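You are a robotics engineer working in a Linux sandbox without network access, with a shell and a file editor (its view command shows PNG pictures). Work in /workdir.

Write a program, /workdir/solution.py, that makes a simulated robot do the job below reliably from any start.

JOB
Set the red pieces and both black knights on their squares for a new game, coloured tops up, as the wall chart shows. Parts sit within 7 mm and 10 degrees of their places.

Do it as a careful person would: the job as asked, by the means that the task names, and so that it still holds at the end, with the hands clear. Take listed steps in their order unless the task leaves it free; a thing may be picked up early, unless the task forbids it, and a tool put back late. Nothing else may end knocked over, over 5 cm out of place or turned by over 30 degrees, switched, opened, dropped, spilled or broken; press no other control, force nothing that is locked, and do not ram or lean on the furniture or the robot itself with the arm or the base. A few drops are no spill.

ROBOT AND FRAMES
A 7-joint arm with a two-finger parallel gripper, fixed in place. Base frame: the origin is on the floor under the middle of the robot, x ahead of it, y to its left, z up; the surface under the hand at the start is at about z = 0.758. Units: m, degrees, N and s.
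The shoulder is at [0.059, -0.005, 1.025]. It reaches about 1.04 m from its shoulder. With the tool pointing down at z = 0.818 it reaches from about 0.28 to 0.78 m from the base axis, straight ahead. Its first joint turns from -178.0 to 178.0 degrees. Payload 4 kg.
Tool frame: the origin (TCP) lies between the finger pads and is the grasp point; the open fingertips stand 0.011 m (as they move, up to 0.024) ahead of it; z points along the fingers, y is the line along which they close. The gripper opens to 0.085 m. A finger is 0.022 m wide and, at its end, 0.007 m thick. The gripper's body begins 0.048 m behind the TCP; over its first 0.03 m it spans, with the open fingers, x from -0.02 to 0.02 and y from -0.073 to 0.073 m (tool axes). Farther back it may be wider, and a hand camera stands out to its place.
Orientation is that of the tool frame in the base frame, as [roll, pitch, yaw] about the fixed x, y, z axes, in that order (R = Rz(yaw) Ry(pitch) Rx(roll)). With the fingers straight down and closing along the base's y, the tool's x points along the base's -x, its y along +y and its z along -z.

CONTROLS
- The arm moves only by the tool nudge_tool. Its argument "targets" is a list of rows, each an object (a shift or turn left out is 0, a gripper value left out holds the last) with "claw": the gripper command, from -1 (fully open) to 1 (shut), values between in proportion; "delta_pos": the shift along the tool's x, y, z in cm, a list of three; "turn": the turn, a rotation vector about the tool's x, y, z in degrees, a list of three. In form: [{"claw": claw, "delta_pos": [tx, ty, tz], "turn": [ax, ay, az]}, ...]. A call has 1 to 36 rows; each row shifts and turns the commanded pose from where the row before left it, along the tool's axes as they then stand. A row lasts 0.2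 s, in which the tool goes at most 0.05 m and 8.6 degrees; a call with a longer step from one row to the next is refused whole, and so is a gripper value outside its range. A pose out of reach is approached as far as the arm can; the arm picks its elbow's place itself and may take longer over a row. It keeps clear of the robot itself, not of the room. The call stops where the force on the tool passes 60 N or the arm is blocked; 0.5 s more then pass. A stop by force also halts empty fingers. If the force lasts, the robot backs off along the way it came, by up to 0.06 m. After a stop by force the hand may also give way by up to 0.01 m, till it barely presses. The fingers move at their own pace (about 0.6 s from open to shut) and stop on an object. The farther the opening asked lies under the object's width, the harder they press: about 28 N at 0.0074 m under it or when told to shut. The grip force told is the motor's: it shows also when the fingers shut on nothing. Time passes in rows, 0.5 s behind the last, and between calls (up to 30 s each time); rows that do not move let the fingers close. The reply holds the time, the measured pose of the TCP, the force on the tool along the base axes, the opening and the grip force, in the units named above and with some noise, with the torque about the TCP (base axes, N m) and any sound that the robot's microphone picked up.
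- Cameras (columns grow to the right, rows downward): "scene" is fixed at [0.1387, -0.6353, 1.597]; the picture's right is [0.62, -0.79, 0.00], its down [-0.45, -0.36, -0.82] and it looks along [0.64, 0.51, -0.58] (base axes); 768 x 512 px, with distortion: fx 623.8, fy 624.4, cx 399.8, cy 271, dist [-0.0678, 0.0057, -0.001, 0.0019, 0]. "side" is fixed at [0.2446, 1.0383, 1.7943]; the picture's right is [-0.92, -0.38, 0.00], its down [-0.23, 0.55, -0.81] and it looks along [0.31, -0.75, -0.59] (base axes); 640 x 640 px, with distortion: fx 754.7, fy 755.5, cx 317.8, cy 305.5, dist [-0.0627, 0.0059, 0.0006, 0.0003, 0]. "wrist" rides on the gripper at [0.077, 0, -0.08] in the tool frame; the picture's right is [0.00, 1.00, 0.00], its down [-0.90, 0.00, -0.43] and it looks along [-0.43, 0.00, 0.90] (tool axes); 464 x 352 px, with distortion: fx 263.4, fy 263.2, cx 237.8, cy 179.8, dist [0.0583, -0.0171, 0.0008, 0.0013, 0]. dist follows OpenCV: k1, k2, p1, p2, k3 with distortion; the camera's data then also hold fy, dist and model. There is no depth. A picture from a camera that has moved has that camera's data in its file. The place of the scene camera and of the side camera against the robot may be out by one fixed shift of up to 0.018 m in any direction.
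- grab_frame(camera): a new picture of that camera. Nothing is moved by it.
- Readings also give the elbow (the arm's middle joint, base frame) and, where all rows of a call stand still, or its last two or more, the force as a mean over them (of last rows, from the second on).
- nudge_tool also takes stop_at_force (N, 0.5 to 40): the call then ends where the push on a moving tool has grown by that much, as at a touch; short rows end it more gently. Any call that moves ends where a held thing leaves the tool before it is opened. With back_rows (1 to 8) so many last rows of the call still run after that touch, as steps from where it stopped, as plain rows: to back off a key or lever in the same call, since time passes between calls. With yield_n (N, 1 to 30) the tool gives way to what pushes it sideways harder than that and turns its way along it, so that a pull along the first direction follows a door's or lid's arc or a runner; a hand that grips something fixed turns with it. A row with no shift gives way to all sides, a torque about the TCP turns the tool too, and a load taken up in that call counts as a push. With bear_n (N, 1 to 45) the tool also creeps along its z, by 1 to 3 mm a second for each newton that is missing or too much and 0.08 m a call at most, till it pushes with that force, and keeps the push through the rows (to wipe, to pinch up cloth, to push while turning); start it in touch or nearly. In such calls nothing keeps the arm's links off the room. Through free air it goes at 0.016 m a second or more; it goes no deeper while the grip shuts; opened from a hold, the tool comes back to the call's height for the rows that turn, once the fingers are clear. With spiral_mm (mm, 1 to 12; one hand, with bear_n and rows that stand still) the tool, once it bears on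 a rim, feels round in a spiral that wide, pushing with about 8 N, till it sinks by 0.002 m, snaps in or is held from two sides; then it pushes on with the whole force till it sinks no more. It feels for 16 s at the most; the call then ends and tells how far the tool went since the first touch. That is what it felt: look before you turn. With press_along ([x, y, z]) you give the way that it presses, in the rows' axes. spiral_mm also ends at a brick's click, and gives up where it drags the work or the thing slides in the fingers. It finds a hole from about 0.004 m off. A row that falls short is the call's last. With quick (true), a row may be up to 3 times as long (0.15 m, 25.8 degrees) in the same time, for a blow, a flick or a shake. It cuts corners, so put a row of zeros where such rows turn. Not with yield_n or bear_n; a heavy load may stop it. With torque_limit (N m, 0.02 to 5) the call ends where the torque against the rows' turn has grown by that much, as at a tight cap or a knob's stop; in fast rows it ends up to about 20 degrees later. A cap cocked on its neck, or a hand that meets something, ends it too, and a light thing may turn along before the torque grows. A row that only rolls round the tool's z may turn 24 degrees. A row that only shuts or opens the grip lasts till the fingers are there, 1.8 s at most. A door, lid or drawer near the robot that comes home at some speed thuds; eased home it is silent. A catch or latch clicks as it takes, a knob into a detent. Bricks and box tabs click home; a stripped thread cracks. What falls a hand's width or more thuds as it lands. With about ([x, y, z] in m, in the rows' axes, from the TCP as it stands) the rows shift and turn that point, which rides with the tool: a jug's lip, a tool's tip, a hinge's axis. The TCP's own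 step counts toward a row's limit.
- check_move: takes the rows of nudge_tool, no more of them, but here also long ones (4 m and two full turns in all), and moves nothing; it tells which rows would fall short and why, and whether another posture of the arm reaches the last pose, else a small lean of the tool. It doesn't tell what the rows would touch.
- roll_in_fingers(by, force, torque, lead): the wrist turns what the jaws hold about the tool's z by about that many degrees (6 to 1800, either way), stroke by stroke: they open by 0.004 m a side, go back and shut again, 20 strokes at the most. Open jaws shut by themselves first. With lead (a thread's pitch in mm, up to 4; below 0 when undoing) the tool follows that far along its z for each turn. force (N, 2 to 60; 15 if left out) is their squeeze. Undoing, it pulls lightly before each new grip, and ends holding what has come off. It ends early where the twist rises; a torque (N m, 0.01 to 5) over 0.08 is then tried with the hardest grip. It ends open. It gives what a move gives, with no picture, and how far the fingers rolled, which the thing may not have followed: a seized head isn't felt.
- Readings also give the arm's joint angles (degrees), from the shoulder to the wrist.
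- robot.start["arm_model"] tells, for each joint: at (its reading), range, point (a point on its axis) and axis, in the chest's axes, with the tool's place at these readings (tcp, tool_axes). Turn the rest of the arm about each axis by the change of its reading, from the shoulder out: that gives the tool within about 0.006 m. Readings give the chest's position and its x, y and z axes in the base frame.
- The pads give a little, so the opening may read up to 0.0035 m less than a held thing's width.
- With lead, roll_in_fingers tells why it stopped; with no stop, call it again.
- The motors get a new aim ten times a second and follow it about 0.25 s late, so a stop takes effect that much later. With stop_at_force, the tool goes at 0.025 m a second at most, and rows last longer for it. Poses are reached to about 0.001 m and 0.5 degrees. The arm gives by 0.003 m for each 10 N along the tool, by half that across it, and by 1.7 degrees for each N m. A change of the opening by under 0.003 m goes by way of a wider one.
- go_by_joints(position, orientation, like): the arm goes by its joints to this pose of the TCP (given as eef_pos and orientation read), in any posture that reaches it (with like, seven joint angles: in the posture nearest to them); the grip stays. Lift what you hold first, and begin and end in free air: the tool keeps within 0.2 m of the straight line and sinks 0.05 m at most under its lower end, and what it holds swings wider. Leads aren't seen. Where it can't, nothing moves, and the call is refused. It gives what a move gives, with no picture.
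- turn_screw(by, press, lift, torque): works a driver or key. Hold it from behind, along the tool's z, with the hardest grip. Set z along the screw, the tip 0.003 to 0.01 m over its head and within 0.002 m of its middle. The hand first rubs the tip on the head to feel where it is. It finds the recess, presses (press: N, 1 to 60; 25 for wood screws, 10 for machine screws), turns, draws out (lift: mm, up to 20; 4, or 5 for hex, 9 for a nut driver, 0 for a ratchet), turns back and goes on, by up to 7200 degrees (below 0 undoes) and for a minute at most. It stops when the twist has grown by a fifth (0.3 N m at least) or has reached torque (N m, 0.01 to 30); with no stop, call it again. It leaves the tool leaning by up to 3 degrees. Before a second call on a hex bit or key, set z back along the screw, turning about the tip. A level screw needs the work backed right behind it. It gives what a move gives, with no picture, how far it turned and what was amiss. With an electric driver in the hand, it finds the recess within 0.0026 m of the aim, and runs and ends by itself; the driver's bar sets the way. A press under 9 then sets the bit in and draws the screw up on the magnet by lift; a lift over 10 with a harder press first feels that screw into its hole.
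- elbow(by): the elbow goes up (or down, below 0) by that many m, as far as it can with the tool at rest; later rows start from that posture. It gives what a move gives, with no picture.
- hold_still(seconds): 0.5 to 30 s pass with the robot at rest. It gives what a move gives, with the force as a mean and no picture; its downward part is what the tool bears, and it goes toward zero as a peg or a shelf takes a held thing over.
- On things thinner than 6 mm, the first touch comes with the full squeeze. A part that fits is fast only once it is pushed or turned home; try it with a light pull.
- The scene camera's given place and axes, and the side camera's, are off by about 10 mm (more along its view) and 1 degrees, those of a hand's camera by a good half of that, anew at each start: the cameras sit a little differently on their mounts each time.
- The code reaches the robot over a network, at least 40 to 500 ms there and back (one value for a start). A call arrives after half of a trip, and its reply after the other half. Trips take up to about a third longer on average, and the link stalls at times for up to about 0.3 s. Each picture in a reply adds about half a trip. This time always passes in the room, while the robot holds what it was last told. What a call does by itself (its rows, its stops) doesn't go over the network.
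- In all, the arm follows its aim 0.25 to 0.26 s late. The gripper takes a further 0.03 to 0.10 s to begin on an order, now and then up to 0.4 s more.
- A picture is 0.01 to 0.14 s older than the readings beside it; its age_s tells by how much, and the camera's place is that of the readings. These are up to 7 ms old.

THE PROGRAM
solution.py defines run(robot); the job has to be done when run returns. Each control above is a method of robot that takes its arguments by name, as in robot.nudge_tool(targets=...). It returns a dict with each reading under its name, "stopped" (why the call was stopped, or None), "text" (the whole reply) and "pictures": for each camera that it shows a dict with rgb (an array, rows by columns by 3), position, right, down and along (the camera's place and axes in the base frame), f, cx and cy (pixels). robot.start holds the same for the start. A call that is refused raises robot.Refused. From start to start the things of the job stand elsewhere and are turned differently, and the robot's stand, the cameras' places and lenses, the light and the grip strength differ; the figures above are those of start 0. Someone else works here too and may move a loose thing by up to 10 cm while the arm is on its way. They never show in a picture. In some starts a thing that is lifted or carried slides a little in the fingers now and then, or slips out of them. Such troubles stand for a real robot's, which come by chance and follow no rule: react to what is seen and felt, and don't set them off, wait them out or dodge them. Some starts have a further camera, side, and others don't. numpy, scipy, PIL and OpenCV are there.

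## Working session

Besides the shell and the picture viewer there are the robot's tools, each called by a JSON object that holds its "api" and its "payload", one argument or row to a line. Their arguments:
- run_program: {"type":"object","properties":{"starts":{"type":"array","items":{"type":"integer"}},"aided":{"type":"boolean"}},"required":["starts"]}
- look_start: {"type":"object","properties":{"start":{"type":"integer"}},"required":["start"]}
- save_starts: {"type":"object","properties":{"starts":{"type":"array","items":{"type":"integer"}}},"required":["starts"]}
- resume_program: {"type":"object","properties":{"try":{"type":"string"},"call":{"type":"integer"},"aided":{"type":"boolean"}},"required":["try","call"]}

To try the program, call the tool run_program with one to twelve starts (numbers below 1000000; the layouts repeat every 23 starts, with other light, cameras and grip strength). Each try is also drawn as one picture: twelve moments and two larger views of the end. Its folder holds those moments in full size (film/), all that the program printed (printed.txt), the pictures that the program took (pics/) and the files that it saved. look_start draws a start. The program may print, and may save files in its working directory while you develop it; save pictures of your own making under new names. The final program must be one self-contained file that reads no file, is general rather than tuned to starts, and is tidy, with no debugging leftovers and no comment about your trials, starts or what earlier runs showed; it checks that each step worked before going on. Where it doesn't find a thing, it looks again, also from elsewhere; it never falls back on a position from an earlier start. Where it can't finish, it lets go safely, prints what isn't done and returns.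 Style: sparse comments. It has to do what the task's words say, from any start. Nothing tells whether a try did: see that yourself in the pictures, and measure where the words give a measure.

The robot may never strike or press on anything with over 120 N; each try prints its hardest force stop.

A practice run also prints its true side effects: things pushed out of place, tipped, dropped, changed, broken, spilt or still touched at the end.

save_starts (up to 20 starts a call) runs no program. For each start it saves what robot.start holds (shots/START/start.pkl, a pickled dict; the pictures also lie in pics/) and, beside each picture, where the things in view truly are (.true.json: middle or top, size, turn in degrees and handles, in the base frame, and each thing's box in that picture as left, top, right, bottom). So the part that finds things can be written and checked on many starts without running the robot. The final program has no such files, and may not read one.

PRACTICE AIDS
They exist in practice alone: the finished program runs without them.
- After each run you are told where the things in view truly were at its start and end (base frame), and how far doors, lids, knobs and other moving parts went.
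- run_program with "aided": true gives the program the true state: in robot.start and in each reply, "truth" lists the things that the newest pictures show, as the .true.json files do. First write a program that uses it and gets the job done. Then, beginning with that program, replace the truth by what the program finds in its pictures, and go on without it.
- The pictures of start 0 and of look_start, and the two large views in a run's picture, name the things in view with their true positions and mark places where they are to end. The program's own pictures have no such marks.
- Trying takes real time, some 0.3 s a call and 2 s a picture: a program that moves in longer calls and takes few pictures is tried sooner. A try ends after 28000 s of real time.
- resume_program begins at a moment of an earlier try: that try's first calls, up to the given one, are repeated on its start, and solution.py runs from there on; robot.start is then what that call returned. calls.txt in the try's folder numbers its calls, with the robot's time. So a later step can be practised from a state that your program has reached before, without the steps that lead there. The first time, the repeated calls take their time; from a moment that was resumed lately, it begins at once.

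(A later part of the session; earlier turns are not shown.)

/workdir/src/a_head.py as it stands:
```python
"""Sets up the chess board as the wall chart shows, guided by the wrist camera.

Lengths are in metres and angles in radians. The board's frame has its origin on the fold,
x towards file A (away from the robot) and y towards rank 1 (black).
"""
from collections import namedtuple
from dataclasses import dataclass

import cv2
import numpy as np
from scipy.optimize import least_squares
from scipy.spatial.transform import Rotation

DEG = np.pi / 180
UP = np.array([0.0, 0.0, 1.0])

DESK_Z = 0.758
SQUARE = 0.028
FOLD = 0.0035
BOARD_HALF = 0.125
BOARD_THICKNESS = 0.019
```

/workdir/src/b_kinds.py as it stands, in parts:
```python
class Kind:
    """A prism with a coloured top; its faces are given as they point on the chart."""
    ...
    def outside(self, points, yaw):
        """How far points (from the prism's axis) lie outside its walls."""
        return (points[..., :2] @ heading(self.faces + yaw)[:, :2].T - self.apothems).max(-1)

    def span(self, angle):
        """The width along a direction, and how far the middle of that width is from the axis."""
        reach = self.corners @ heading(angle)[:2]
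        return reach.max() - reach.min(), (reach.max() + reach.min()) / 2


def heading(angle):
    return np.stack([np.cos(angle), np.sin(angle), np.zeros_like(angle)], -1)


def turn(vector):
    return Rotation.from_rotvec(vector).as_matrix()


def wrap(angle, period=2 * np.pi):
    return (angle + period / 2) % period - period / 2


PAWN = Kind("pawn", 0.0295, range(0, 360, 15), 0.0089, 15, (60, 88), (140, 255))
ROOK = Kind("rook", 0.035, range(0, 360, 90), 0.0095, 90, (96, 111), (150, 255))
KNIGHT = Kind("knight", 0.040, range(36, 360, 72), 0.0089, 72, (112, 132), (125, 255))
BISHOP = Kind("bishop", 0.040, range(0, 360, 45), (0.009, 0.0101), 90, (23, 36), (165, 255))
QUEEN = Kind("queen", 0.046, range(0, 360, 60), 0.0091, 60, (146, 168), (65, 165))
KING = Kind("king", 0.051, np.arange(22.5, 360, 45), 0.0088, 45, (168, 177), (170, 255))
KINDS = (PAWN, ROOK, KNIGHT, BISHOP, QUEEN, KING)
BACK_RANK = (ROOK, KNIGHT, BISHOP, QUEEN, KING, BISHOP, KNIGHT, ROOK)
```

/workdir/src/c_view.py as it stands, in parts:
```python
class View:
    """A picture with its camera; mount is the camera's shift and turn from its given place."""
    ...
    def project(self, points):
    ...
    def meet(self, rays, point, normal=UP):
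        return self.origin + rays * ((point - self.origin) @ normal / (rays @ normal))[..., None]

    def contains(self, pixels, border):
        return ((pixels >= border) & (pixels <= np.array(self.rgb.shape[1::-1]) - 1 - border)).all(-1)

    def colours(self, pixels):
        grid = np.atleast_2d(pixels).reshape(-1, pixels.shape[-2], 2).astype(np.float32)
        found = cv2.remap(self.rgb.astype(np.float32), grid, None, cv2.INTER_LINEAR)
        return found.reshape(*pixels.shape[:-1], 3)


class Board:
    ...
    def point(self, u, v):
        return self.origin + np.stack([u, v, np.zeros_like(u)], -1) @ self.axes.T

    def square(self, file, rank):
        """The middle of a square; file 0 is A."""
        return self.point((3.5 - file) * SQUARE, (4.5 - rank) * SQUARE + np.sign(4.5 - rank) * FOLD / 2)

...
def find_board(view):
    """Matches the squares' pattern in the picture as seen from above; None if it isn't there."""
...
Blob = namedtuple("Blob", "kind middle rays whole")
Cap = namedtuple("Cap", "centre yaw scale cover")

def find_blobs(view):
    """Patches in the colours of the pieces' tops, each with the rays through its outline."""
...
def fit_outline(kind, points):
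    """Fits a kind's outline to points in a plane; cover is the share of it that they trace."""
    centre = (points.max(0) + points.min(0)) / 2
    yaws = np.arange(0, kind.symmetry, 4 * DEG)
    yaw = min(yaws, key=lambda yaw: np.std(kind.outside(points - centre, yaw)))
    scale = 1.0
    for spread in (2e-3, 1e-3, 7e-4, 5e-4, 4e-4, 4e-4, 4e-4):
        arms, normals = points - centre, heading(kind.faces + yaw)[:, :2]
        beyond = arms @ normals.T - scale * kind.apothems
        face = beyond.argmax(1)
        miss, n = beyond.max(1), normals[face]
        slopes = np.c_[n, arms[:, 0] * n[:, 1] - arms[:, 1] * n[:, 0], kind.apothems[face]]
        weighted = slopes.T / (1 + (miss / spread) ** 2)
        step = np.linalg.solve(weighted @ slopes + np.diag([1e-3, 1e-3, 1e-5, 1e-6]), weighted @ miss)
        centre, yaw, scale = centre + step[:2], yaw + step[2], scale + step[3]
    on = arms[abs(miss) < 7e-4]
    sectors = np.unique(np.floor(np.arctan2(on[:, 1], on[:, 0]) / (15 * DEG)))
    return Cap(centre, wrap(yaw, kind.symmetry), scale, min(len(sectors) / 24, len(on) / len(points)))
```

View /workdir/v/a.png

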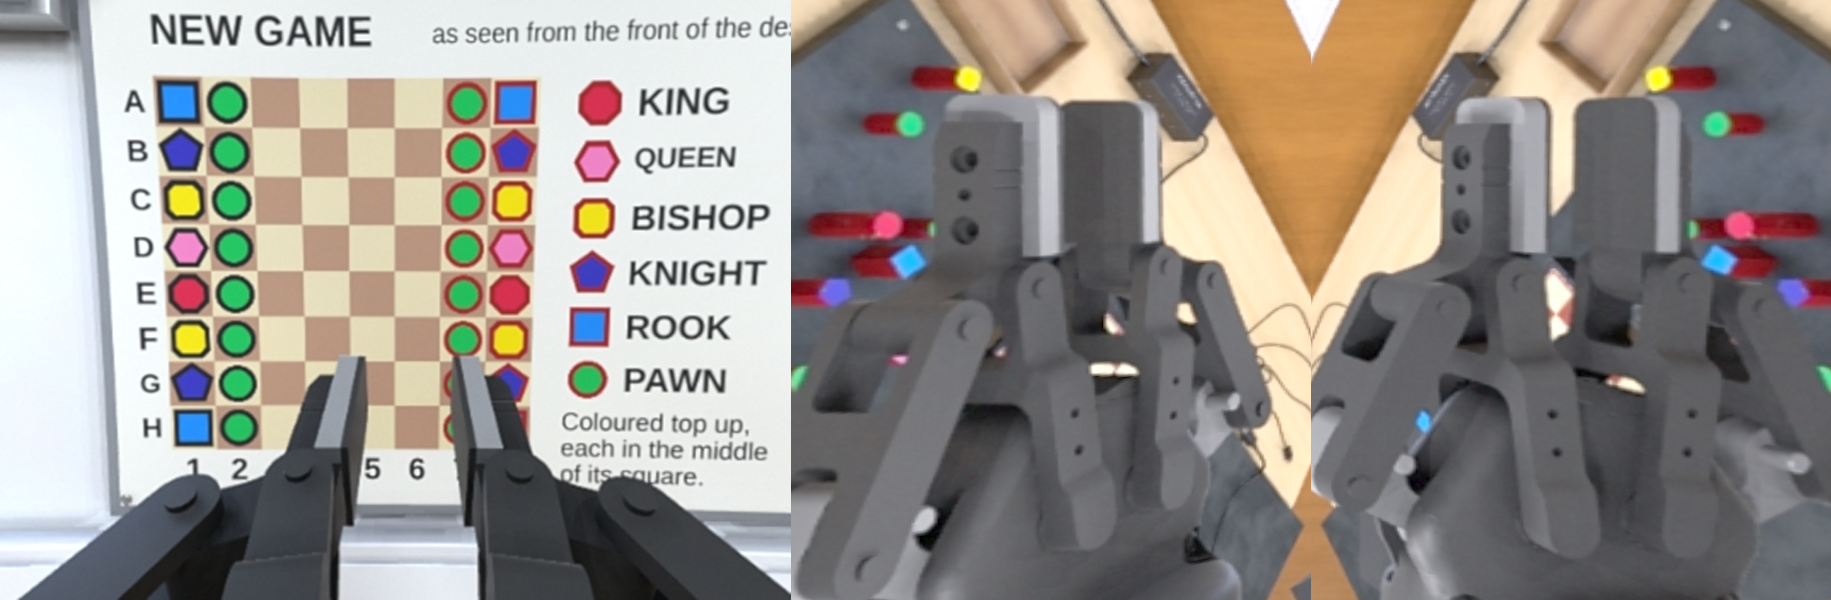

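View /workdir/v/b.png

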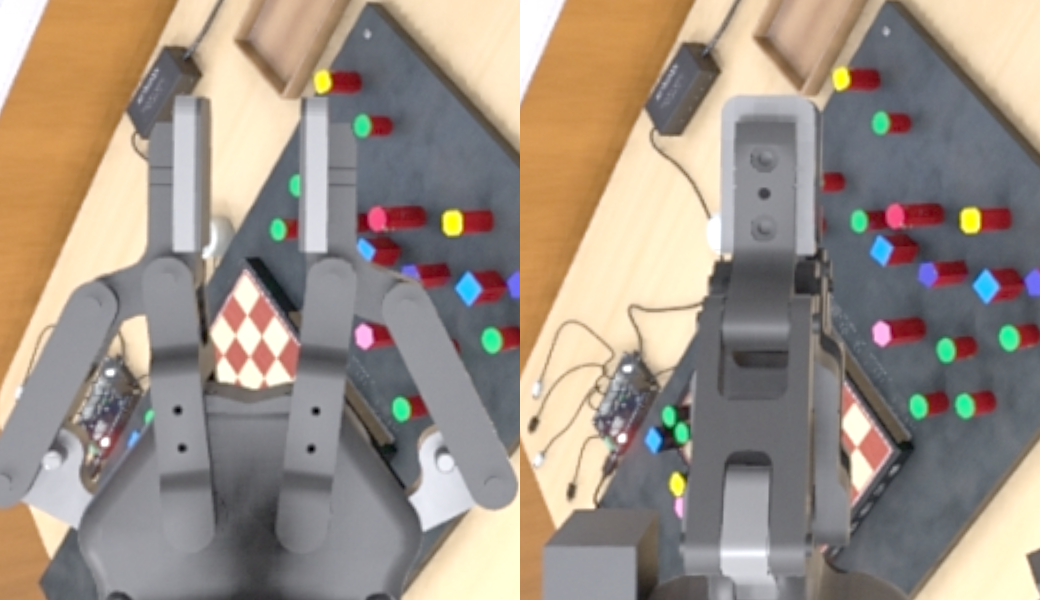

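```bash
cd /workdir; python3 - <<'E'
import re
s=open('src/b_kinds.py').read()
s=s.replace('''Kind("pawn", 0.0295, range(0, 360, 15), 0.0089, 15''','''Kind("pawn", 0.0295, range(0, 360, 15), 0.0092, 15''')
s=s.replace('(0.009, 0.0101)','(0.0092, 0.0105)').replace('range(0, 360, 60), 0.0091','range(0, 360, 60), 0.0092')
s=s.replace('np.arange(22.5, 360, 45), 0.0088','range(0, 360, 45), 0.0095').replace('range(36, 360, 72), 0.0089','range(36, 360, 72), 0.0088')
open('src/b_kinds.py','w').write(s)
s=open('src/a_head.py').read()
s=s.replace('BOARD_HALF = 0.125','BOARD_HALF = 0.123')
s=s.replace('''BOARD_THICKNESS = 0.019
''','''BOARD_THICKNESS = 0.019

SHOULDER = np.array([0.06, 0.0, 1.025])
UPPER_ARM, FOREARM, HAND = 0.421, 0.314, 0.31
TIP = 0.024
FINGER_HALF = 0.011
FULL_OPENING = 0.085
''')
open('src/a_head.py','w').write(s)
E
cat > src/d_plan.py <<'E'

@dataclass(eq=False)
class Piece:
    kind: Kind
    foot: np.ndarray
    yaw: float
    votes: float = 0.0

    @property
    def top(self):
        return self.foot + UP * self.kind.height

    def shadow(self):
        """The outline from above, and its height."""
        return self.foot[:2] + self.kind.corners @ turn(UP * self.yaw)[:2, :2].T, self.top[2]


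class Pose(namedtuple("Pose", "position yaw lean")):
    """The fingers close level; the camera's side of the hand, which they lean towards, faces yaw."""

    @property
    def axes(self):
        return turn(UP * self.yaw) @ turn([0, -self.lean, 0]) @ np.diag([1.0, -1.0, -1.0])

    def shifted(self, by):
        return Pose(self.position + by, self.yaw, self.lean)

    def strain(self):
        """Grows as the arm nears its full stretch, its wrist's limits or a straight wrist."""
        pointing = self.axes[:, 2]
        arm = self.position - HAND * pointing - SHOULDER
        length, bearing = np.linalg.norm(arm), np.arctan2(arm[1], arm[0])
        if not 0.3 < length < 0.727 or abs(wrap(self.yaw - bearing)) > 125 * DEG:
            return np.inf
        dip = np.arccos((length ** 2 + FOREARM ** 2 - UPPER_ARM ** 2) / (2 * length * FOREARM))
        slope = np.arcsin(arm[2] / length) - dip
        bend = np.arccos((heading(bearing) * np.cos(slope) + UP * np.sin(slope)) @ pointing) / DEG
        if bend > 110:
            return np.inf
        return max(length - 0.70, 0) / 0.02 + max(15 - bend, 0) / 15 + 0.3 * wrap(self.yaw - bearing) ** 2


class Relief:
    """The heights around a point, with every thing widened by a margin."""

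    CELL, HALF = 0.0005, 400

    def __init__(self, shadows, around, margin):
        self.corner = around[:2] - self.HALF * self.CELL
        heights = np.full((2 * self.HALF, 2 * self.HALF), DESK_Z, np.float32)
        for outline, z in sorted(shadows, key=lambda shadow: shadow[1]):
            cells = np.round((outline - self.corner) / self.CELL * 16).astype(np.int32)
            cv2.fillConvexPoly(heights, cells, float(z), shift=4)
        size = 2 * round(margin / self.CELL) + 1
        self.heights = cv2.dilate(heights, cv2.getStructuringElement(cv2.MORPH_ELLIPSE, (size, size)))

    def at(self, points):
        cells = np.clip(np.round((points[..., :2] - self.corner) / self.CELL).astype(int), 0, 2 * self.HALF - 1)
        return self.heights[cells[..., 1], cells[..., 0]]

    def lift(self, points):
        """How far a set of points has to rise to be clear."""
        return (self.at(points) - points[..., 2]).max(-1) + 0.0015


def box_points(half_width, sides, ends, step):
    """Points on the front and the flanks of a box in the hand's axes; ends count back from the tips."""
    x, y, back = (np.linspace(a, b, max(round((b - a) / step), 1) + 1)
                  for a, b in ((-half_width, half_width), sides, ends))
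    points = np.stack(np.meshgrid(x, y, TIP - back), -1).reshape(-1, 3)
    return points[(abs(points[:, 0]) > half_width - 1e-6) | (points[:, 2] > TIP - ends[0] - 1e-6)]


FINGER = np.concatenate([box_points(FINGER_HALF, (0, 0.0073), (0, 0.04), 0.0037),
                         box_points(0.0075, (0.0108, 0.0145), (0.006, 0.042), 0.0037),
                         box_points(0.015, (0, 0.032), (0.04, 0.066), 0.01),
                         box_points(0.02, (0, 0.056), (0.066, 0.125), 0.014)])
BODY = np.concatenate([box_points(0.024, (-0.018, 0.018), (0.085, 0.135), 0.016) + [0.085, 0, 0],
                       box_points(0.06, (-0.045, 0.045), (0.125, 0.2), 0.025)])


def hand_points(opening):
    finger = FINGER + [0, opening / 2, 0]
    return np.concatenate([finger, finger * [1, -1, 1], BODY])


Stand = namedtuple("Stand", "foot yaw cost")
Grip = namedtuple("Grip", "pick place goal width gap release_gap depth score")

LEANS = np.arange(0, 36, 5) * DEG
SHIFTS = np.arange(-0.006, 0.0061, 0.002)
DEPTHS = np.array([0.020, 0.017, 0.014, 0.012, 0.010, 0.008, 0.0065, 0.005])
DEPTH_COSTS = np.array([0, 0.3, 0.8, 1.4, 2.2, 3.5, 5, 8])
MARGINS = np.array([0.005, 0.0035, 0.0025, 0.0015])
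MARGIN_COSTS = np.array([0, 0.6, 1.8, 5])
PICK_GAPS = np.array([0.005, 0.004, 0.003, 0.002])
RELEASE_GAPS = np.array([0.003, 0.0025, 0.002, 0.002])


def grip_pose(kind, stand, direction, lean, shift, depth):
    """The fingers close along direction (in the piece's axes), shifted along their width."""
    yaw = wrap(stand.yaw + direction - 90 * DEG)
    middle = kind.span(direction)[1] * heading(yaw + 90 * DEG)
    tips = stand.foot + middle + shift * heading(yaw) + UP * (kind.height - depth + shift * np.tan(lean))
    return Pose(tips - TIP * (heading(yaw) * np.sin(lean) - UP * np.cos(lean)), yaw, lean)


def rate_grips(kind, stands, directions, reliefs, gaps, placing):
    """The cost of every grip by lean, shift and depth, and the stand, direction and gap that give it."""
    shape = (len(LEANS), len(SHIFTS), len(DEPTHS))
    best, choice = np.full(shape, np.inf), np.zeros(shape + (3,), int)
    hands = [hand_points(kind.span(directions[0])[0] + 2 * gap) for gap in gaps]
    for (s, stand), (d, direction) in product(enumerate(stands), enumerate(directions)):
        outline = Piece(kind, stand.foot, stand.yaw).shadow()[0]
        outline = np.concatenate([outline, (outline + np.roll(outline, 1, 0)) / 2])
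        for i, lean in enumerate(LEANS):
            pose = grip_pose(kind, stand, direction, lean, 0, 0)
            strain = max(pose.strain(), pose.shifted(UP * 0.06).strain())
            if strain == np.inf:
                continue
            along = SHIFTS[:, None, None] * (heading(pose.yaw) + UP * np.tan(lean))
            for m, (relief, hand) in enumerate(zip(reliefs, hands)):
                if placing and relief.at(outline).max() > stand.foot[2] + 0.003:
                    continue
                deepest = -relief.lift(pose.position + hand @ pose.axes.T + along)
                cost = np.where(deepest[:, None] >= DEPTHS, stand.cost + strain + MARGIN_COSTS[m], np.inf)
                choice[i][cost < best[i]] = s, d, m
                best[i] = np.minimum(best[i], cost)
    return best, choice


def plan_grip(piece, goals, shadows):
    """The best grip that both takes the piece and sets it on one of the goals; None if there is none."""
    kind, here = piece.kind, [Stand(piece.foot, piece.yaw, 0)]
    reliefs = [[Relief(shadows, stand.foot, margin) for margin in MARGINS] for stand in (here[0], goals[0])]
    lean, shift, depth = np.meshgrid(LEANS, SHIFTS, DEPTHS, indexing="ij")
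    held = np.minimum(depth, (FINGER_HALF + shift / np.cos(lean)) / np.maximum(np.sin(lean), 1e-3))
    own = np.interp(-held, -DEPTHS, DEPTH_COSTS) + (abs(lean - 12 * DEG) / (22 * DEG)) ** 2 + (shift / 0.005) ** 2
    grips = []
    for first in np.unique(np.round(np.r_[kind.faces, kind.faces + np.pi] / DEG) % round(kind.symmetry / DEG)):
        directions = np.arange(first * DEG, 2 * np.pi - 1e-6, kind.symmetry)
        width = kind.span(directions[0])[0]
        pick, picks = rate_grips(kind, here, directions, reliefs[0], PICK_GAPS, False)
        place, places = rate_grips(kind, goals, directions, reliefs[1], RELEASE_GAPS, True)
        total = pick + place + own + width / 0.003
        at = np.unravel_index(total.argmin(), total.shape)
        if total[at] < np.inf:
            (_, d0, m0), (g, d1, m1), how = picks[at], places[at], (lean[at], shift[at], depth[at])
            grips.append(Grip(grip_pose(kind, here[0], directions[d0], *how),
                              grip_pose(kind, goals[g], directions[d1], *how), goals[g],
                              width, PICK_GAPS[m0], RELEASE_GAPS[m1], depth[at], total[at] - 6))
    return min(grips, key=lambda grip: grip.score, default=None)


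def stands_near(kind, foot, yaw):
    """The place itself, and slightly shifted or turned stand-ins for where room is short."""
    shifts = [(0, 0), (0.0015, 0), (-0.0015, 0), (0, 0.002), (0, -0.002)]
    turns = [0] if kind is PAWN else [0, 3 * DEG, -3 * DEG]
    return [Stand(foot + [x, y, 0], yaw + by, 1.0 * bool(x or y) + 1.2 * bool(by))
            for (x, y), by in product(shifts, turns)]

E
sed -i 's/^from dataclasses import dataclass/from dataclasses import dataclass\nfrom itertools import product/' src/a_head.py
cat > t_plan.py <<'E'
import pickle,glob,time,collections,sys,json
exec(''.join(open(f).read() for f in sorted(glob.glob('src/[abcd]_*.py'))))
np.set_printoptions(precision=2,suppress=True,linewidth=170)
K={k.name:k for k in KINDS}
OFF={(0,1):(-3.6,6.2,7),(0,2):(-1.5,2,0),(1,2):(1.5,-1.8,0),(2,1):(-7.3,1.7,9),(2,2):(-3.7,.4,0),(3,1):(-3,5.8,30),(3,2):(-6.3,-1.5,0),(4,1):(-.6,4.5,-10),(4,2):(-5.6,-1,0),(5,1):(.2,-2.5,2),(5,2):(-4.2,.4,0),(6,2):(-3.5,-1.3,0),(7,1):(-7.1,-1.4,0),(7,2):(-2.1,-1.5,0)}
orders={'col87':[(f,r) for f in range(8) for r in (8,7)],
 'col78':[(f,r) for f in range(8) for r in (7,8)],
 'back':[(f,8) for f in range(8)]+[(f,7) for f in range(8)],
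 'pawnsfirst':[(0,8),(7,8),(0,7),(7,7)]+[(f,7) for f in range(1,7)]+[(f,8) for f in range(1,7)],
 'near87':[(f,r) for f in range(7,-1,-1) for r in (8,7)],
 'mix':[(0,7),(0,8)]+[(f,r) for f in range(1,8) for r in (8,7)],
}
def sim(start,by,order,verbose=True):
    T={tuple(t['centre']):t for c in ('scene','side') for t in json.load(open(f'shots/{start}/pics/000_{c}.true.json'))['things']}.values()
    b=Board(0.7,by,0.777,0)
    loose=[Piece(K[t['name'][6:]],np.r_[t['centre'][:2],0.758],(t['yaw']+90)*DEG) for t in T]
    loose+=[Piece(KNIGHT,np.array([0.58,by+0.2,0.758]),0.3),Piece(KNIGHT,np.array([0.68,by+0.18,0.758]),0.9)]
    fixed=[Piece(PAWN if r==2 else BACK_RANK[f],b.square(f,r)+[o[0]/1000,o[1]/1000,0],o[2]*DEG) for (f,r),o in OFF.items()]
    bs=(b.point(np.array([1,1,-1,-1])*BOARD_HALF,np.array([1,-1,-1,1])*BOARD_HALF)[:,:2],0.777)
    out=[];tot=[]
    for f,r in [(1,1),(6,1)]+order:
        kind=PAWN if r==7 else BACK_RANK[f];t=time.time()
        c=[p for p in loose if p.kind is kind and (p.foot[1]>by)==(r==1)]
        p=max(c,key=lambda p:np.hypot(*p.foot[:2]))
        g=plan_grip(p,stands_near(kind,b.square(f,r),0),[bs]+[q.shadow() for q in loose+fixed if q is not p])
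        loose.remove(p)
        if g is None: out.append(f'{"ABCDEFGH"[f]}{r} NONE');fixed.append(Piece(kind,b.square(f,r),0));continue
        fixed.append(Piece(kind,g.goal.foot,g.goal.yaw));tot.append(g.score)
        out.append(f'{"ABCDEFGH"[f]}{r}:{g.score:.1f} d{g.depth*1000:.0f} l{g.pick.lean/DEG:.0f} y{g.place.yaw/DEG:.0f} g{g.gap*1000:.0f}/{g.release_gap*1000:.1f} c{g.goal.cost:.0f}')
    print(round(sum(tot),1),' | '.join(out),round(time.time()-t,2))
if __name__=='__main__':
  for n,o in orders.items():
    print(n);sim(2,0.3,o)
E
time python3 t_plan.py
```

```text
col87
41.0 B1:6.8 d8 l35 y-18 g5/2.5 c0 | G1:4.4 d8 l10 y-18 g5/3.0 c0 | A8:0.6 d20 l20 y0 g5/3.0 c0 | A7:5.9 d14 l25 y75 g5/2.5 c1 | B8:0.7 d20 l15 y18 g5/3.0 c0 | B7:3.8 d20 l20 y-45 g5/2.5 c1 | C8:0.2 d20 l10 y0 g5/3.0 c0 | C7:3.0 d20 l15 y-45 g5/2.5 c1 | D8:0.3 d20 l10 y30 g5/3.0 c0 | D7:2.6 d20 l10 y-45 g5/2.5 c0 | E8:0.4 d20 l10 y0 g5/3.0 c0 | E7:2.0 d20 l10 y-45 g5/3.0 c0 | F8:0.2 d20 l10 y0 g5/3.0 c0 | F7:2.6 d20 l10 y-45 g5/2.5 c0 | G8:0.6 d20 l10 y18 g5/3.0 c0 | G7:2.7 d20 l10 y-45 g5/2.5 c0 | H8:0.4 d20 l10 y0 g5/3.0 c0 | H7:3.7 d20 l10 y-45 g5/2.5 c1 2.7
col78
48.7 B1:6.8 d8 l35 y-18 g5/2.5 c0 | G1:4.4 d8 l10 y-18 g5/3.0 c0 | A7:0.3 d20 l20 y15 g5/3.0 c0 | A8:10.3 d8 l15 y0 g5/2.0 c1 | B7:0.2 d20 l15 y15 g5/3.0 c0 | B8:4.2 d8 l15 y18 g5/3.0 c0 | C7:0.1 d20 l10 y15 g5/3.0 c0 | C8:3.3 d20 l10 y45 g5/2.5 c0 | D7:0.1 d20 l10 y15 g5/3.0 c0 | D8:1.1 d14 l10 y30 g5/3.0 c0 | E7:0.1 d20 l10 y15 g5/3.0 c0 | E8:0.7 d17 l10 y0 g5/3.0 c0 | F7:0.2 d20 l15 y15 g5/3.0 c0 | F8:2.6 d20 l20 y45 g5/2.5 c0 | G7:0.1 d20 l10 y15 g5/3.0 c0 | G8:4.1 d8 l10 y18 g5/3.0 c0 | H7:0.2 d20 l10 y15 g5/3.0 c0 | H8:9.9 d8 l10 y0 g5/2.0 c1 1.35
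back
46.2 B1:6.8 d8 l35 y-18 g5/2.5 c0 | G1:4.4 d8 l10 y-18 g5/3.0 c0 | A8:0.6 d20 l20 y0 g5/3.0 c0 | B8:0.7 d20 l15 y18 g5/3.0 c0 | C8:0.2 d20 l10 y0 g5/3.0 c0 | D8:0.3 d20 l10 y30 g5/3.0 c0 | E8:0.4 d20 l10 y0 g5/3.0 c0 | F8:0.2 d20 l10 y0 g5/3.0 c0 | G8:0.6 d20 l10 y18 g5/3.0 c0 | H8:0.4 d20 l10 y0 g5/3.0 c0 | A7:5.9 d14 l25 y75 g5/2.5 c1 | B7:3.9 d20 l20 y-45 g5/2.5 c1 | C7:3.0 d20 l20 y-45 g5/2.5 c1 | D7:3.3 d17 l20 y-45 g5/2.5 c1 | E7:2.9 d20 l15 y-45 g5/2.5 c1 | F7:2.7 d20 l5 y-45 g5/2.5 c0 | G7:6.1 d20 l20 y-45 g5/2.0 c1 | H7:3.7 d20 l10 y-45 g5/2.5 c1 2.45
pawnsfirst
38.3 B1:6.8 d8 l35 y-18 g5/2.5 c0 | G1:4.4 d8 l10 y-18 g5/3.0 c0 | A8:0.6 d20 l20 y0 g5/3.0 c0 | H8:0.4 d20 l10 y0 g5/3.0 c0 | A7:5.9 d14 l25 y75 g5/2.5 c1 | H7:0.8 d20 l10 y90 g5/3.0 c0 | B7:0.2 d20 l15 y0 g5/3.0 c0 | C7:0.1 d20 l10 y15 g5/3.0 c0 | D7:0.1 d20 l10 y15 g5/3.0 c0 | E7:0.1 d20 l10 y15 g5/3.0 c0 | F7:0.1 d20 l10 y15 g5/3.0 c0 | G7:0.2 d20 l5 y15 g5/3.0 c0 | B8:4.2 d8 l15 y18 g5/3.0 c0 | C8:3.7 d20 l20 y45 g5/2.5 c1 | D8:1.6 d14 l10 y30 g5/3.0 c0 | E8:0.7 d17 l10 y0 g5/3.0 c0 | F8:3.4 d14 l20 y45 g5/2.5 c0 | G8:4.9 d8 l10 y18 g5/2.5 c0 3.53
near87
58.6 B1:6.8 d8 l35 y-18 g5/2.5 c0 | G1:4.4 d8 l10 y-18 g5/3.0 c0 | H8:0.5 d20 l15 y0 g5/3.0 c0 | H7:0.8 d20 l10 y90 g5/3.0 c0 | G8:1.0 d20 l0 y18 g5/3.0 c0 | G7:3.5 d20 l5 y45 g5/2.5 c1 | F8:0.2 d20 l10 y0 g5/3.0 c0 | F7:3.6 d20 l0 y45 g5/2.5 c0 | E8:0.4 d20 l10 y0 g5/3.0 c0 | E7:2.7 d14 l0 y45 g5/3.0 c0 | D8:1.5 d20 l5 y30 g5/2.5 c0 | D7:2.9 d20 l0 y45 g5/3.0 c1 | C8:0.2 d20 l10 y0 g5/3.0 c0 | C7:4.9 d14 l5 y45 g5/2.5 c1 | B8:1.4 d20 l10 y18 g5/3.0 c0 | B7:6.7 d12 l10 y45 g5/2.0 c1 | A8:0.5 d20 l15 y0 g5/3.0 c0 | A7:16.5 d5 l15 y45 g5/2.0 c1 1.08
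mix
44.4 B1:6.8 d8 l35 y-18 g5/2.5 c0 | G1:4.4 d8 l10 y-18 g5/3.0 c0 | A7:0.3 d20 l20 y15 g5/3.0 c0 | A8:10.3 d8 l15 y0 g5/2.0 c1 | B8:0.7 d20 l15 y18 g5/3.0 c0 | B7:3.1 d20 l25 y-45 g5/2.5 c0 | C8:0.2 d20 l10 y0 g5/3.0 c0 | C7:3.0 d20 l15 y-45 g5/2.5 c1 | D8:0.3 d20 l10 y30 g5/3.0 c0 | D7:2.6 d20 l10 y-45 g5/2.5 c0 | E8:0.4 d20 l10 y0 g5/3.0 c0 | E7:2.0 d20 l10 y-45 g5/3.0 c0 | F8:0.2 d20 l10 y0 g5/3.0 c0 | F7:2.6 d20 l10 y-45 g5/2.5 c0 | G8:0.6 d20 l10 y18 g5/3.0 c0 | G7:2.7 d20 l10 y-45 g5/2.5 c0 | H8:0.4 d20 l10 y0 g5/3.0 c0 | H7:3.7 d20 l10 y-45 g5/2.5 c1 2.75
real	3m32.781s
user	3m30.150s
sys	0m2.336s
```

```bash
cd /workdir; python3 - <<'E'
s=open('src/d_plan.py').read()
s=s.replace('''        return turn(UP * self.yaw) @ turn([0, -self.lean, 0]) @ np.diag([1.0, -1.0, -1.0])
''','''        cy, sy, cl, sl = np.cos(self.yaw), np.sin(self.yaw), np.cos(self.lean), np.sin(self.lean)
        return np.array([[cy * cl, sy, cy * sl], [sy * cl, -cy, sy * sl], [sl, 0, -cl]])
''')
s=s.replace('''    votes: float = 0.0
''','''    votes: float = 0.0
    seen: int = 0
''')
open('src/d_plan.py','w').write(s)
E
cat > src/e_arm.py <<'E'

class Mishap(Exception):
    """A step didn't go as planned."""


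class Arm:
    def __init__(self, robot):
        self.robot, self.opening, self.pose = robot, FULL_OPENING, None
        self.read(robot.start)

    def read(self, reply):
        self.reply, self.width = reply, reply["width"]
        self.position = np.array(reply["eef_pos"])
        self.axes = Rotation.from_euler("xyz", reply["orientation"], degrees=True).as_matrix()

    def adopt_reading(self):
        lean = np.arctan2(self.axes[2, 0], -self.axes[2, 2])
        self.pose = Pose(self.position, np.arctan2(self.axes[0, 1], -self.axes[1, 1]), lean)
        self.command = self.position, self.axes

    def unwind(self):
        """Takes up the posture with the camera on the far side, where the wrist can turn both ways."""
        pose = Pose(np.array([0.5, 0.0, 1.0]), 0.0, 10 * DEG)
        angles = Rotation.from_matrix(pose.axes).as_euler("xyz", degrees=True)
        self.read(self.robot.go_by_joints(position=pose.position.tolist(), orientation=angles.tolist(),
                                          like=[0, 15, 0, 98, 0, 57, 0]))
        self.adopt_reading()
        if np.linalg.norm(self.position - pose.position) > 0.02:
            raise Mishap("the arm didn't reach its working posture")

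    def line(self, start, end, step):
        count = int(max(np.linalg.norm(end.position - start.position) / step,
                        np.hypot(end.yaw - start.yaw, end.lean - start.lean) / (7 * DEG))) + 1
        return [Pose(*(a + (b - a) * k / count for a, b in zip(start, end))) for k in range(1, count + 1)]

    def follow(self, poses, **options):
        """One row for each pose; returns why the robot stopped, if it did."""
        for first in range(0, len(poses), 36):
            (position, axes), rows = self.command, []
            for pose in poses[first:first + 36]:
                rows.append({"claw": float(np.clip(1 - 2 * self.opening / FULL_OPENING, -1, 1)),
                             "delta_pos": (100 * (pose.position - position) @ axes).round(4).tolist(),
                             "turn": Rotation.from_matrix(axes.T @ pose.axes).as_rotvec(degrees=True).round(4).tolist()})
                position, axes = pose.position, pose.axes
            self.read(self.robot.nudge_tool(targets=rows, **options))
            miss, twist = self.position - position, Rotation.from_matrix(axes.T @ self.axes).as_rotvec()
            dbg("   rows", len(rows), "miss", miss * 1000, twist / DEG, "w", self.width, "j", self.reply["joint angles"], self.reply["stopped"] or "", [self.reply[k] for k in self.reply if "reach" in k or "sound" in k or "hear" in k] or "")  #DBG
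            if self.reply["stopped"] or np.linalg.norm(miss) > 0.008 or np.linalg.norm(twist) > 3 * DEG:
                self.adopt_reading()
                return self.reply["stopped"] or "the arm fell short"
            # The readings scatter about the commanded pose, so they correct it only in part.
            trust = 0.3 if np.linalg.norm(miss) < 0.0025 else 0.8
            self.pose, self.command = pose, (position + trust * miss, axes @ turn(0.3 * twist))
        return None

    def move(self, *legs, **options):
        """Goes through (pose, step per row) legs, resting at each corner and at the end."""
        poses = [self.pose]
        for pose, step in legs:
            poses += self.line(poses[-1], pose, step) + [pose]
        stop = self.follow(poses[1:] + poses[-1:], **options)
        if stop:
            raise Mishap(stop)

    def settle(self, within):
        """Corrects the pose just reached until it is that near to the one asked for."""
        for _ in range(3):
            if np.linalg.norm(self.position - self.pose.position) < within:
                return
            self.command = (self.command[0] + self.position) / 2, self.command[1]
            self.move((self.pose, 0.005))

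    def set_opening(self, opening):
        self.opening = opening
        self.follow([self.pose] * 4)

    def descend(self, pose, feel=0.0):
        """Goes down to a pose, and by feel beyond it, until it meets something; tells whether it did."""
        near = pose.shifted(UP * 0.004)
        poses = self.line(self.pose, near, 0.005) if self.pose.position[2] > near.position[2] else [self.pose]
        poses += self.line(poses[-1], pose.shifted(-UP * feel), 0.0011 if feel else 0.0021)
        return bool(self.follow(poses + poses[-1:], stop_at_force=3.5))

E
cat > src/f_job.py <<'E'

@dataclass(eq=False)
class Slot:
    name: str
    kind: Kind
    red: bool
    foot: np.ndarray
    yaw: float
    tries: int = 0


class Job:
    def __init__(self, robot):
        self.robot, self.arm = robot, Arm(robot)
        self.mount, self.board = np.zeros(6), None
        self.pieces, self.slots, self.strays = [], [], []
        self.held, self.looks = None, 0

    # Seeing

    def picture(self):
        self.looks += 1
        return self.robot.grab_frame(camera="wrist")["pictures"]["wrist"]

    def viewpoint(self, point, distance, yaw=None):
        """A pose that shows the point just ahead of the fingers."""
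        if yaw is None:
            yaw = np.arctan2(*(point - SHOULDER)[1::-1])
        poses = []
        for lean in np.arange(-10, 41, 5) * DEG:
            axes = Pose(point, yaw, lean).axes
            poses.append(Pose(point - axes @ (CAMERA + distance * CLEAR_SIGHT), yaw, lean))
        return min(poses, key=lambda pose: min(pose.strain(), 99) + abs(pose.lean - 20 * DEG))

    def locate_board(self):
        pictures = self.robot.start["pictures"]
        guesses = (find_board(View(pictures[name])) for name in ("scene", "side") if name in pictures)
        guess = next((board.origin for board in guesses if board), None)
        sweep = [np.array([x, y, DESK_Z]) for x in (0.68, 0.5) for y in (0.0, 0.25, -0.25, 0.45, -0.45)]
        for point in sweep if guess is None else [guess] + sweep:
            self.arm.move((self.viewpoint(point, 0.3), 0.04))
            board = find_board(View(self.picture()))
            if board and self.calibrate(board):
                return
        raise Mishap("the board wasn't found")

    def calibrate(self, board):
        """Views the board from several sides, which gives both its place and the camera's true mount."""
        pictures = []
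        for u, v, yaw, distance in CALIBRATION_VIEWS:
            self.arm.move((self.viewpoint(board.point(u, v), distance, board.yaw + yaw * DEG), 0.04))
            pictures.append(self.picture())
        mount, board, counts = calibrate(pictures, board)
        dbg("calibration", mount[:3] * 1000, mount[3:] / DEG, board.origin * 1000, board.yaw / DEG, counts)  #DBG
        if sum(count >= 10 for count in counts) < len(counts) - 2:
            return False
        self.mount, self.board = mount, board
        return True

    def standing(self, view, blob):
        """The upright piece whose top a blob is, with the share of that top's outline in view."""
        best = None, 0.0
        for ground in (self.board.origin[2], self.board.origin[2] - BOARD_THICKNESS):
            points = view.meet(blob.rays, UP * (ground + blob.kind.height))
            if (self.board.outside(points.mean(0)) < 0) == (ground == self.board.origin[2]):
                cap = fit_outline(blob.kind, points[:, :2])
                if abs(cap.scale - 1) < 0.07 and cap.cover > best[1]:
                    best = Piece(blob.kind, np.r_[cap.centre, ground], cap.yaw), cap.cover
        return best

    def look(self):
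        """Takes a picture and brings the list of pieces up to date with it."""
        view = View(self.picture(), self.mount)
        blobs = find_blobs(view)
        for blob in blobs:
            found, cover = self.standing(view, blob)
            if cover < 0.6 or (self.held and self.in_hand(view, blob)):
                continue
            piece = self.nearest(found.foot, 0.012)
            if piece is None or piece.kind is not found.kind:
                if cover < 0.85:
                    continue
                self.pieces = [p for p in self.pieces if np.linalg.norm((p.foot - found.foot)[:2]) > 0.012]
                self.pieces.append(found)
                piece = found
            elif cover >= 0.85:
                piece.foot, piece.yaw = found.foot, found.yaw
            piece.votes += redness(view, piece)
            piece.seen = self.looks
        gone = [p for p in self.pieces if p.seen < self.looks and self.is_gone(view, blobs, p)]
        if gone: dbg("gone", [(p.kind.name, p.foot * 1000) for p in gone])  #DBG
        self.pieces = [p for p in self.pieces if p not in gone]
        return view, blobs

    def is_gone(self, view, blobs, piece):
        """Whether the picture would have to show the piece's whole top."""
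        outline, z = piece.shadow()
        pixels = view.project(np.c_[outline, np.full(len(outline), z)])
        if not view.contains(pixels, 5).all() or pixels[:, 1].max() > view.project(self.finger_end())[1] - 8:
            return False
        for other in self.pieces:
            if other.top[2] > z + 0.002:
                passing = view.meet(piece.top - view.origin, other.top)
                if segment_distance(other.top, piece.top, passing) < 0.002 + other.kind.radius + piece.kind.radius:
                    return False
        return True

    def finger_end(self):
        return self.arm.position + self.arm.axes @ [FINGER_HALF, 0, TIP]

    def in_hand(self, view, blob):
        centre = view.meet(blob.middle, self.arm.position, self.arm.axes[:, 0])
        _, across, ahead = (centre - self.arm.position) @ self.arm.axes
        return blob.kind is self.held.kind and abs(across) < 0.006 and -0.025 < ahead < 0.04

    def nearest(self, point, within):
        near = [p for p in self.pieces if np.linalg.norm((p.foot - point)[:2]) < within]
        return min(near, key=lambda p: np.linalg.norm((p.foot - point)[:2]), default=None)

    def is_red(self, piece):
        if abs(piece.votes) > 0.3:
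            return piece.votes > 0
        return (piece.foot - self.board.origin) @ self.board.axes[:, 1] < 0

    def look_at(self, point, distance=0.19):
        self.travel(self.viewpoint(point, distance))
        return self.look()

    def survey(self, spots):
        self.arm.opening = FULL_OPENING
        for u, v in spots:
            self.look_at(self.board.point(u, v), 0.26)
        dbg("survey", len(self.pieces), [(p.kind.name[:2], *(p.foot[:2] * 1000).round().astype(int).tolist(), round(p.votes, 1)) for p in self.pieces])  #DBG

    # Moving

    def shadows(self, without=None):
        corners = self.board.point(*BOARD_HALF * np.array([[1, 1, -1, -1], [1, -1, -1, 1]]))
        return [(corners[:, :2], self.board.origin[2])] + [p.shadow() for p in self.pieces if p is not without]

    def travel(self, pose, hanging=0.0):
        """Up, across and down, over whatever stands near the way; hanging is a load's reach below the tips."""
        start = self.arm.pose
        tops = [p.top[2] for p in self.pieces if segment_distance(p.foot, start.position, pose.position) < 0.075]
        level = max(tops + [self.board.origin[2]]) + 0.012 + TIP + 0.003 + hanging
        above = [end.shifted(UP * max(level - end.position[2], 0)) for end in (start, pose)]
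        legs = [(above[0], 0.012)] if level > start.position[2] + 0.001 else []
        legs += [(above[1], 0.03 if self.held else 0.04)]
        legs += [(pose, 0.015)] if level > pose.position[2] + 0.001 else []
        self.arm.move(*legs)

    def hover(self, pose, hanging=0.0):
        """The pose straight above, with the tips or their load just over the pieces around."""
        tops = [p.top[2] for p in self.pieces if np.linalg.norm((p.foot - pose.position)[:2]) < 0.075]
        level = max(tops + [self.board.origin[2]]) + 0.012 + TIP + 0.003 + hanging
        return pose.shifted(UP * max(level - pose.position[2], 0.02))

    def pick(self, piece, grip):
        arm, planned = self.arm, Piece(piece.kind, piece.foot, piece.yaw)
        arm.opening = grip.width + 2 * grip.gap
        self.travel(self.hover(grip.pick))
        arm.settle(0.002)
        self.look()
        shift, twist = piece.foot - planned.foot, wrap(piece.yaw - planned.yaw, piece.kind.symmetry)
        dbg("  hover shift", shift * 1000, round(twist / DEG, 1), piece.seen == self.looks)  #DBG
        if piece.seen < self.looks or np.linalg.norm(shift) > 0.003 or (abs(twist) > 6 * DEG and piece.kind is not PAWN):
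            if piece.seen < self.looks and piece in self.pieces:
                self.pieces.remove(piece)
            raise Mishap(f"the {piece.kind.name} is no longer where it was")
        pose = grip.pick.shifted(shift)
        if arm.descend(pose):
            raise Mishap("the fingers met something on their way down")
        arm.settle(0.0017)
        arm.set_opening(grip.width - 0.009)
        dbg("  gripped", arm.width, "of", round(grip.width, 4), arm.reply["finger_force"])  #DBG
        if not -0.0045 < arm.width - grip.width < 0.0025:
            arm.set_opening(grip.width + 2 * grip.gap)
            raise Mishap(f"the fingers didn't close on the {piece.kind.name}")
        self.pieces.remove(piece)
        self.held = piece

    def measure_held(self):
        """The held piece's foot in the hand's axes, its yaw, and its tilt about the closing direction."""
        view, blobs = self.look()
        kind, yaw, fits = self.held.kind, self.arm.pose.yaw, []
        for blob in (blob for blob in blobs if self.in_hand(view, blob)):
            for tilt in np.arange(-40, 41, 2) * DEG:
                axes = turn(UP * yaw) @ turn([0, -tilt, 0])
                points = (view.meet(blob.rays, self.arm.position, axes[:, 2]) - self.arm.position) @ axes
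                cap = fit_outline(kind, points[:, :2])
                top = self.arm.position + axes @ np.r_[cap.centre, 0]
                top = view.origin + (top - view.origin) / cap.scale
                fits.append((cap.error / cap.scale, cap.cover, top - axes[:, 2] * kind.height, yaw + cap.yaw, tilt, top))
        if not fits:
            raise Mishap(f"the {kind.name} isn't in the fingers")
        error, cover, foot, yaw, tilt, top = min(fits, key=lambda fit: fit[0])
        dbg("  held top", (top - self.arm.position) @ self.arm.axes * 1000, "tilt", round(tilt / DEG), "err", round(error * 1000, 3), round(cover, 2), "| upright", (fits[20][5] - self.arm.position) @ self.arm.axes * 1000, round(fits[20][0] * 1000, 3), "yaw", round(wrap(fits[20][3] - self.arm.pose.yaw, kind.symmetry) / DEG, 1))  #DBG
        if error > 0.7 * fits[20][0] or abs(tilt) < 5 * DEG:
            error, cover, foot, yaw, tilt, top = fits[20]
        return (foot - self.arm.position) @ self.arm.axes, yaw, tilt, top, view

    def place(self, grip):
        arm, piece, goal = self.arm, self.held, grip.goal
        kind = piece.kind
        hanging = kind.height - grip.depth
        dbg("  expect top", (goal.foot + UP * kind.height - grip.place.position) @ grip.place.axes * 1000)  #DBG
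        self.travel(self.hover(grip.place, hanging), hanging)
        foot, yaw, tilt, top, view = self.measure_held()
        twist = 0 if kind is PAWN else wrap(goal.yaw - yaw, kind.symmetry)
        pose = Pose(np.zeros(3), arm.pose.yaw + twist, arm.pose.lean - tilt)
        pose = pose.shifted(goal.foot - pose.axes @ foot)
        arm.move((pose.shifted(UP * (arm.pose.position[2] - pose.position[2])), 0.005))
        arm.settle(0.0015)
        for attempt in range(3):
            if not arm.descend(pose, feel=0.008):
                raise Mishap(f"the {kind.name} didn't touch down")
            dbg("  touch dz", round((arm.position[2] - pose.position[2]) * 1000, 1))  #DBG
            arm.follow([arm.pose] * 2)
            foot, yaw, tilt, top, view = self.measure_held()
            top = view.meet(top - view.origin, goal.foot + UP * kind.height)
            miss = (top - goal.foot) * [1, 1, 0]
            dbg("  down miss", miss * 1000)  #DBG
            if np.linalg.norm(miss) < 0.002 or attempt == 2:
                break
            pose = arm.pose.shifted(-miss)
            arm.move((arm.pose.shifted(UP * 0.003), 0.003), (pose.shifted(UP * 0.003), 0.002))
        arm.set_opening(grip.width + 2 * grip.release_gap)
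        self.held, piece.foot, piece.yaw = None, goal.foot + miss, yaw
        self.pieces.append(piece)
        arm.move((arm.pose.shifted(UP * (grip.depth + 0.003)), 0.006), (self.hover(arm.pose), 0.012))
        self.look()
        dbg("  after", (piece.foot - goal.foot) * 1000, round(wrap(piece.yaw - goal.yaw, kind.symmetry) / DEG, 1), piece.seen == self.looks)  #DBG

    # Deciding

    def make_slots(self):
        order = [(1, 1), (6, 1)] + [(file, rank) for file in range(8) for rank in ((7, 8) if file in (3, 4) else (8, 7))]
        self.slots = [Slot("ABCDEFGH"[file] + str(rank), PAWN if rank == 7 else BACK_RANK[file], rank > 4,
                           self.board.square(file, rank), self.board.yaw) for file, rank in order]

    def occupant(self, slot):
        piece = self.nearest(slot.foot, SQUARE / 2)
        return piece if piece and piece.kind is slot.kind and self.is_red(piece) == slot.red else None

    def is_done(self, slot):
        piece = self.occupant(slot)
        return bool(piece and np.linalg.norm(piece.foot - slot.foot) < 0.0045
                    and (slot.kind is PAWN or abs(wrap(piece.yaw - slot.yaw, slot.kind.symmetry)) < 7 * DEG))

    def fill(self, slot):
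        dbg("==", slot.name, self.arm.reply["time_s"])  #DBG
        on_board = lambda p: self.board.outside(p.foot) < 0
        spare = [p for p in self.pieces if p.kind is slot.kind and self.is_red(p) == slot.red and not on_board(p)]
        piece = self.occupant(slot) or max(spare, key=lambda p: np.hypot(*p.foot[:2]), default=None)
        if piece is None:
            self.survey(SURVEY)
            return
        self.arm.opening = 0.05
        self.look_at(piece.top)
        if piece.seen < self.looks:
            raise Mishap(f"the {piece.kind.name} is no longer where it was")
        grip = plan_grip(piece, stands_near(slot.kind, slot.foot, slot.yaw), self.shadows(piece))
        if grip is None:
            raise Mishap("no grip")
        dbg(f"  plan {piece.foot * 1000} score {grip.score:.1f} depth {grip.depth} lean {grip.pick.lean / DEG:.0f} yaw {grip.pick.yaw / DEG:.0f}>{grip.place.yaw / DEG:.0f} gaps {grip.gap} {grip.release_gap} goal {(grip.goal.foot - slot.foot) * 1000} {(grip.goal.yaw - slot.yaw) / DEG:.0f}")  #DBG
        self.pick(piece, grip)
        self.place(grip)

    def work(self):
        self.arm.unwind()
        self.locate_board()
        self.survey(SURVEY)
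        self.make_slots()
        for slot in self.slots:
            while not self.is_done(slot) and slot.tries < 3:
                slot.tries += 1
                try:
                    self.fill(slot)
                except Mishap as mishap:
                    print(f"{slot.name}: {mishap}")
                    if self.held:
                        self.look()
                        self.robot.grab_frame(camera="scene")
                        self.held = None
                    self.arm.move((self.hover(self.arm.pose), 0.01))
                    self.survey(SURVEY)
        self.survey(SURVEY)
        print("open:", [s.name for s in self.slots if not self.is_done(s)])


def run(robot):
    Job(robot).work()
E
python3 - <<'E'
s=open('/workdir/src/c_view.py').read()
s=s.replace('"centre yaw scale cover")','"centre yaw scale cover error")')
s=s.replace('''    return Cap(centre, wrap(yaw, kind.symmetry), scale, min(len(sectors) / 24, len(on) / len(points)))
''','''    cover = min(len(sectors) / 24, len(on) / len(points))
    return Cap(centre, wrap(yaw, kind.symmetry), scale, cover, np.minimum(abs(miss), 1e-3).mean())


def redness(view, piece):
    """From -1 to 1, how red rather than black the piece's wall looks; 0 if no wall shows."""
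    towards = view.origin - piece.top
    if (np.hypot(*towards[:2]) - piece.kind.radius) / towards[2] ** 2 < 0.9:
        return 0.0
    around = heading(np.arctan2(towards[1], towards[0]) + np.linspace(-0.6, 0.6, 5)) * 0.009
    pixels = view.project(piece.top + around - UP * np.linspace(0.012, 0.022, 4)[:, None, None])
    r, g, b = np.moveaxis(view.colours(pixels), -1, 0)
    red, black = (r > 28) & (r > 2.8 * np.maximum(g, b)), (r < 45) & (r < 1.5 * np.maximum(g, b) + 3)
    return float(np.mean(red * 1.0 - black) * view.contains(pixels, 1).all())
''')
open('/workdir/src/c_view.py','w').write(s)
s=open('/workdir/src/b_kinds.py').read()
s=s.replace('''

PAWN = ''','''

def segment_distance(point, a, b):
    """How far a point is from the line between a and b, as seen from above."""
    point, along = (point - a)[:2], (b - a)[:2]
    return np.linalg.norm(point - along * np.clip(point @ along / max(along @ along, 1e-12), 0, 1))


PAWN = ''')
open('/workdir/src/b_kinds.py','w').write(s)
s=open('/workdir/src/a_head.py').read()
s=s.replace('''FULL_OPENING = 0.085
''','''FULL_OPENING = 0.085
CAMERA = np.array([0.077, 0.0, -0.08])
CLEAR_SIGHT = np.array([-0.26, 0.0, 0.966])

# Aims on the board, the hand's yaw in degrees, and the camera's distance.
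CALIBRATION_VIEWS = ((0.03, -0.05, 0, 0.25), (0.02, -0.17, 0, 0.24), (0.0, -0.03, 75, 0.18), (-0.04, -0.05, 0, 0.17),
                     (0.02, -0.08, -70, 0.18), (0.09, -0.05, 0, 0.19), (0.02, 0.06, 0, 0.23))
SURVEY = ((0.07, 0.22), (-0.09, 0.22), (-0.07, 0.0), (0.08, 0.0), (0.08, -0.27), (-0.1, -0.27))
''')
open('/workdir/src/a_head.py','w').write(s)
E
cat > build.py <<'E'
import glob,sys,re
s=''.join(open(f).read() for f in sorted(glob.glob('/workdir/src/*.py')))
if 'final' in sys.argv:
    s=''.join(l for l in s.splitlines(True) if '#DBG' not in l)
else:
    s+='''

np.set_printoptions(precision=1,suppress=True,linewidth=200)
_LOG=[];_J=[]
def dbg(*a): _LOG.append(' '.join(str(x) for x in a).replace('np.float64','').replace('array',''))
_run=run
_print=print
def print(*a): _print(*a);dbg('PRINT',*a)
_init=Job.__init__
def _i(self,robot): _init(self,robot);_J.append(self)
Job.__init__=_i
_pic=Job.picture
_P=[]
def _p(self):
    p=_pic(self);_P.append((p,{k:v for k,v in self.arm.reply.items() if k!='pictures'},self.arm.pose,self.held.kind.name if self.held else None));dbg('   pic',len(_P)-1);return p
Job.picture=_p
def run(robot):
    import pickle
    try: _run(robot)
    finally:
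        open('dbg.txt','w').write('\\n'.join(_LOG))
        j=_J[0]
        pickle.dump({'mount':j.mount,'board':j.board and np.r_[j.board.origin,j.board.yaw],'pics':[(p,r,tuple(q),h) for p,r,q,h in _P]},open('log.pkl','wb'))
'''
open('/workdir/solution.py','w').write(s)
E
python3 build.py; python3 -c "import solution"; df -h /workdir | tail -1
```

```text
/dev/vda        252G  1.6G   80G   2% /
```

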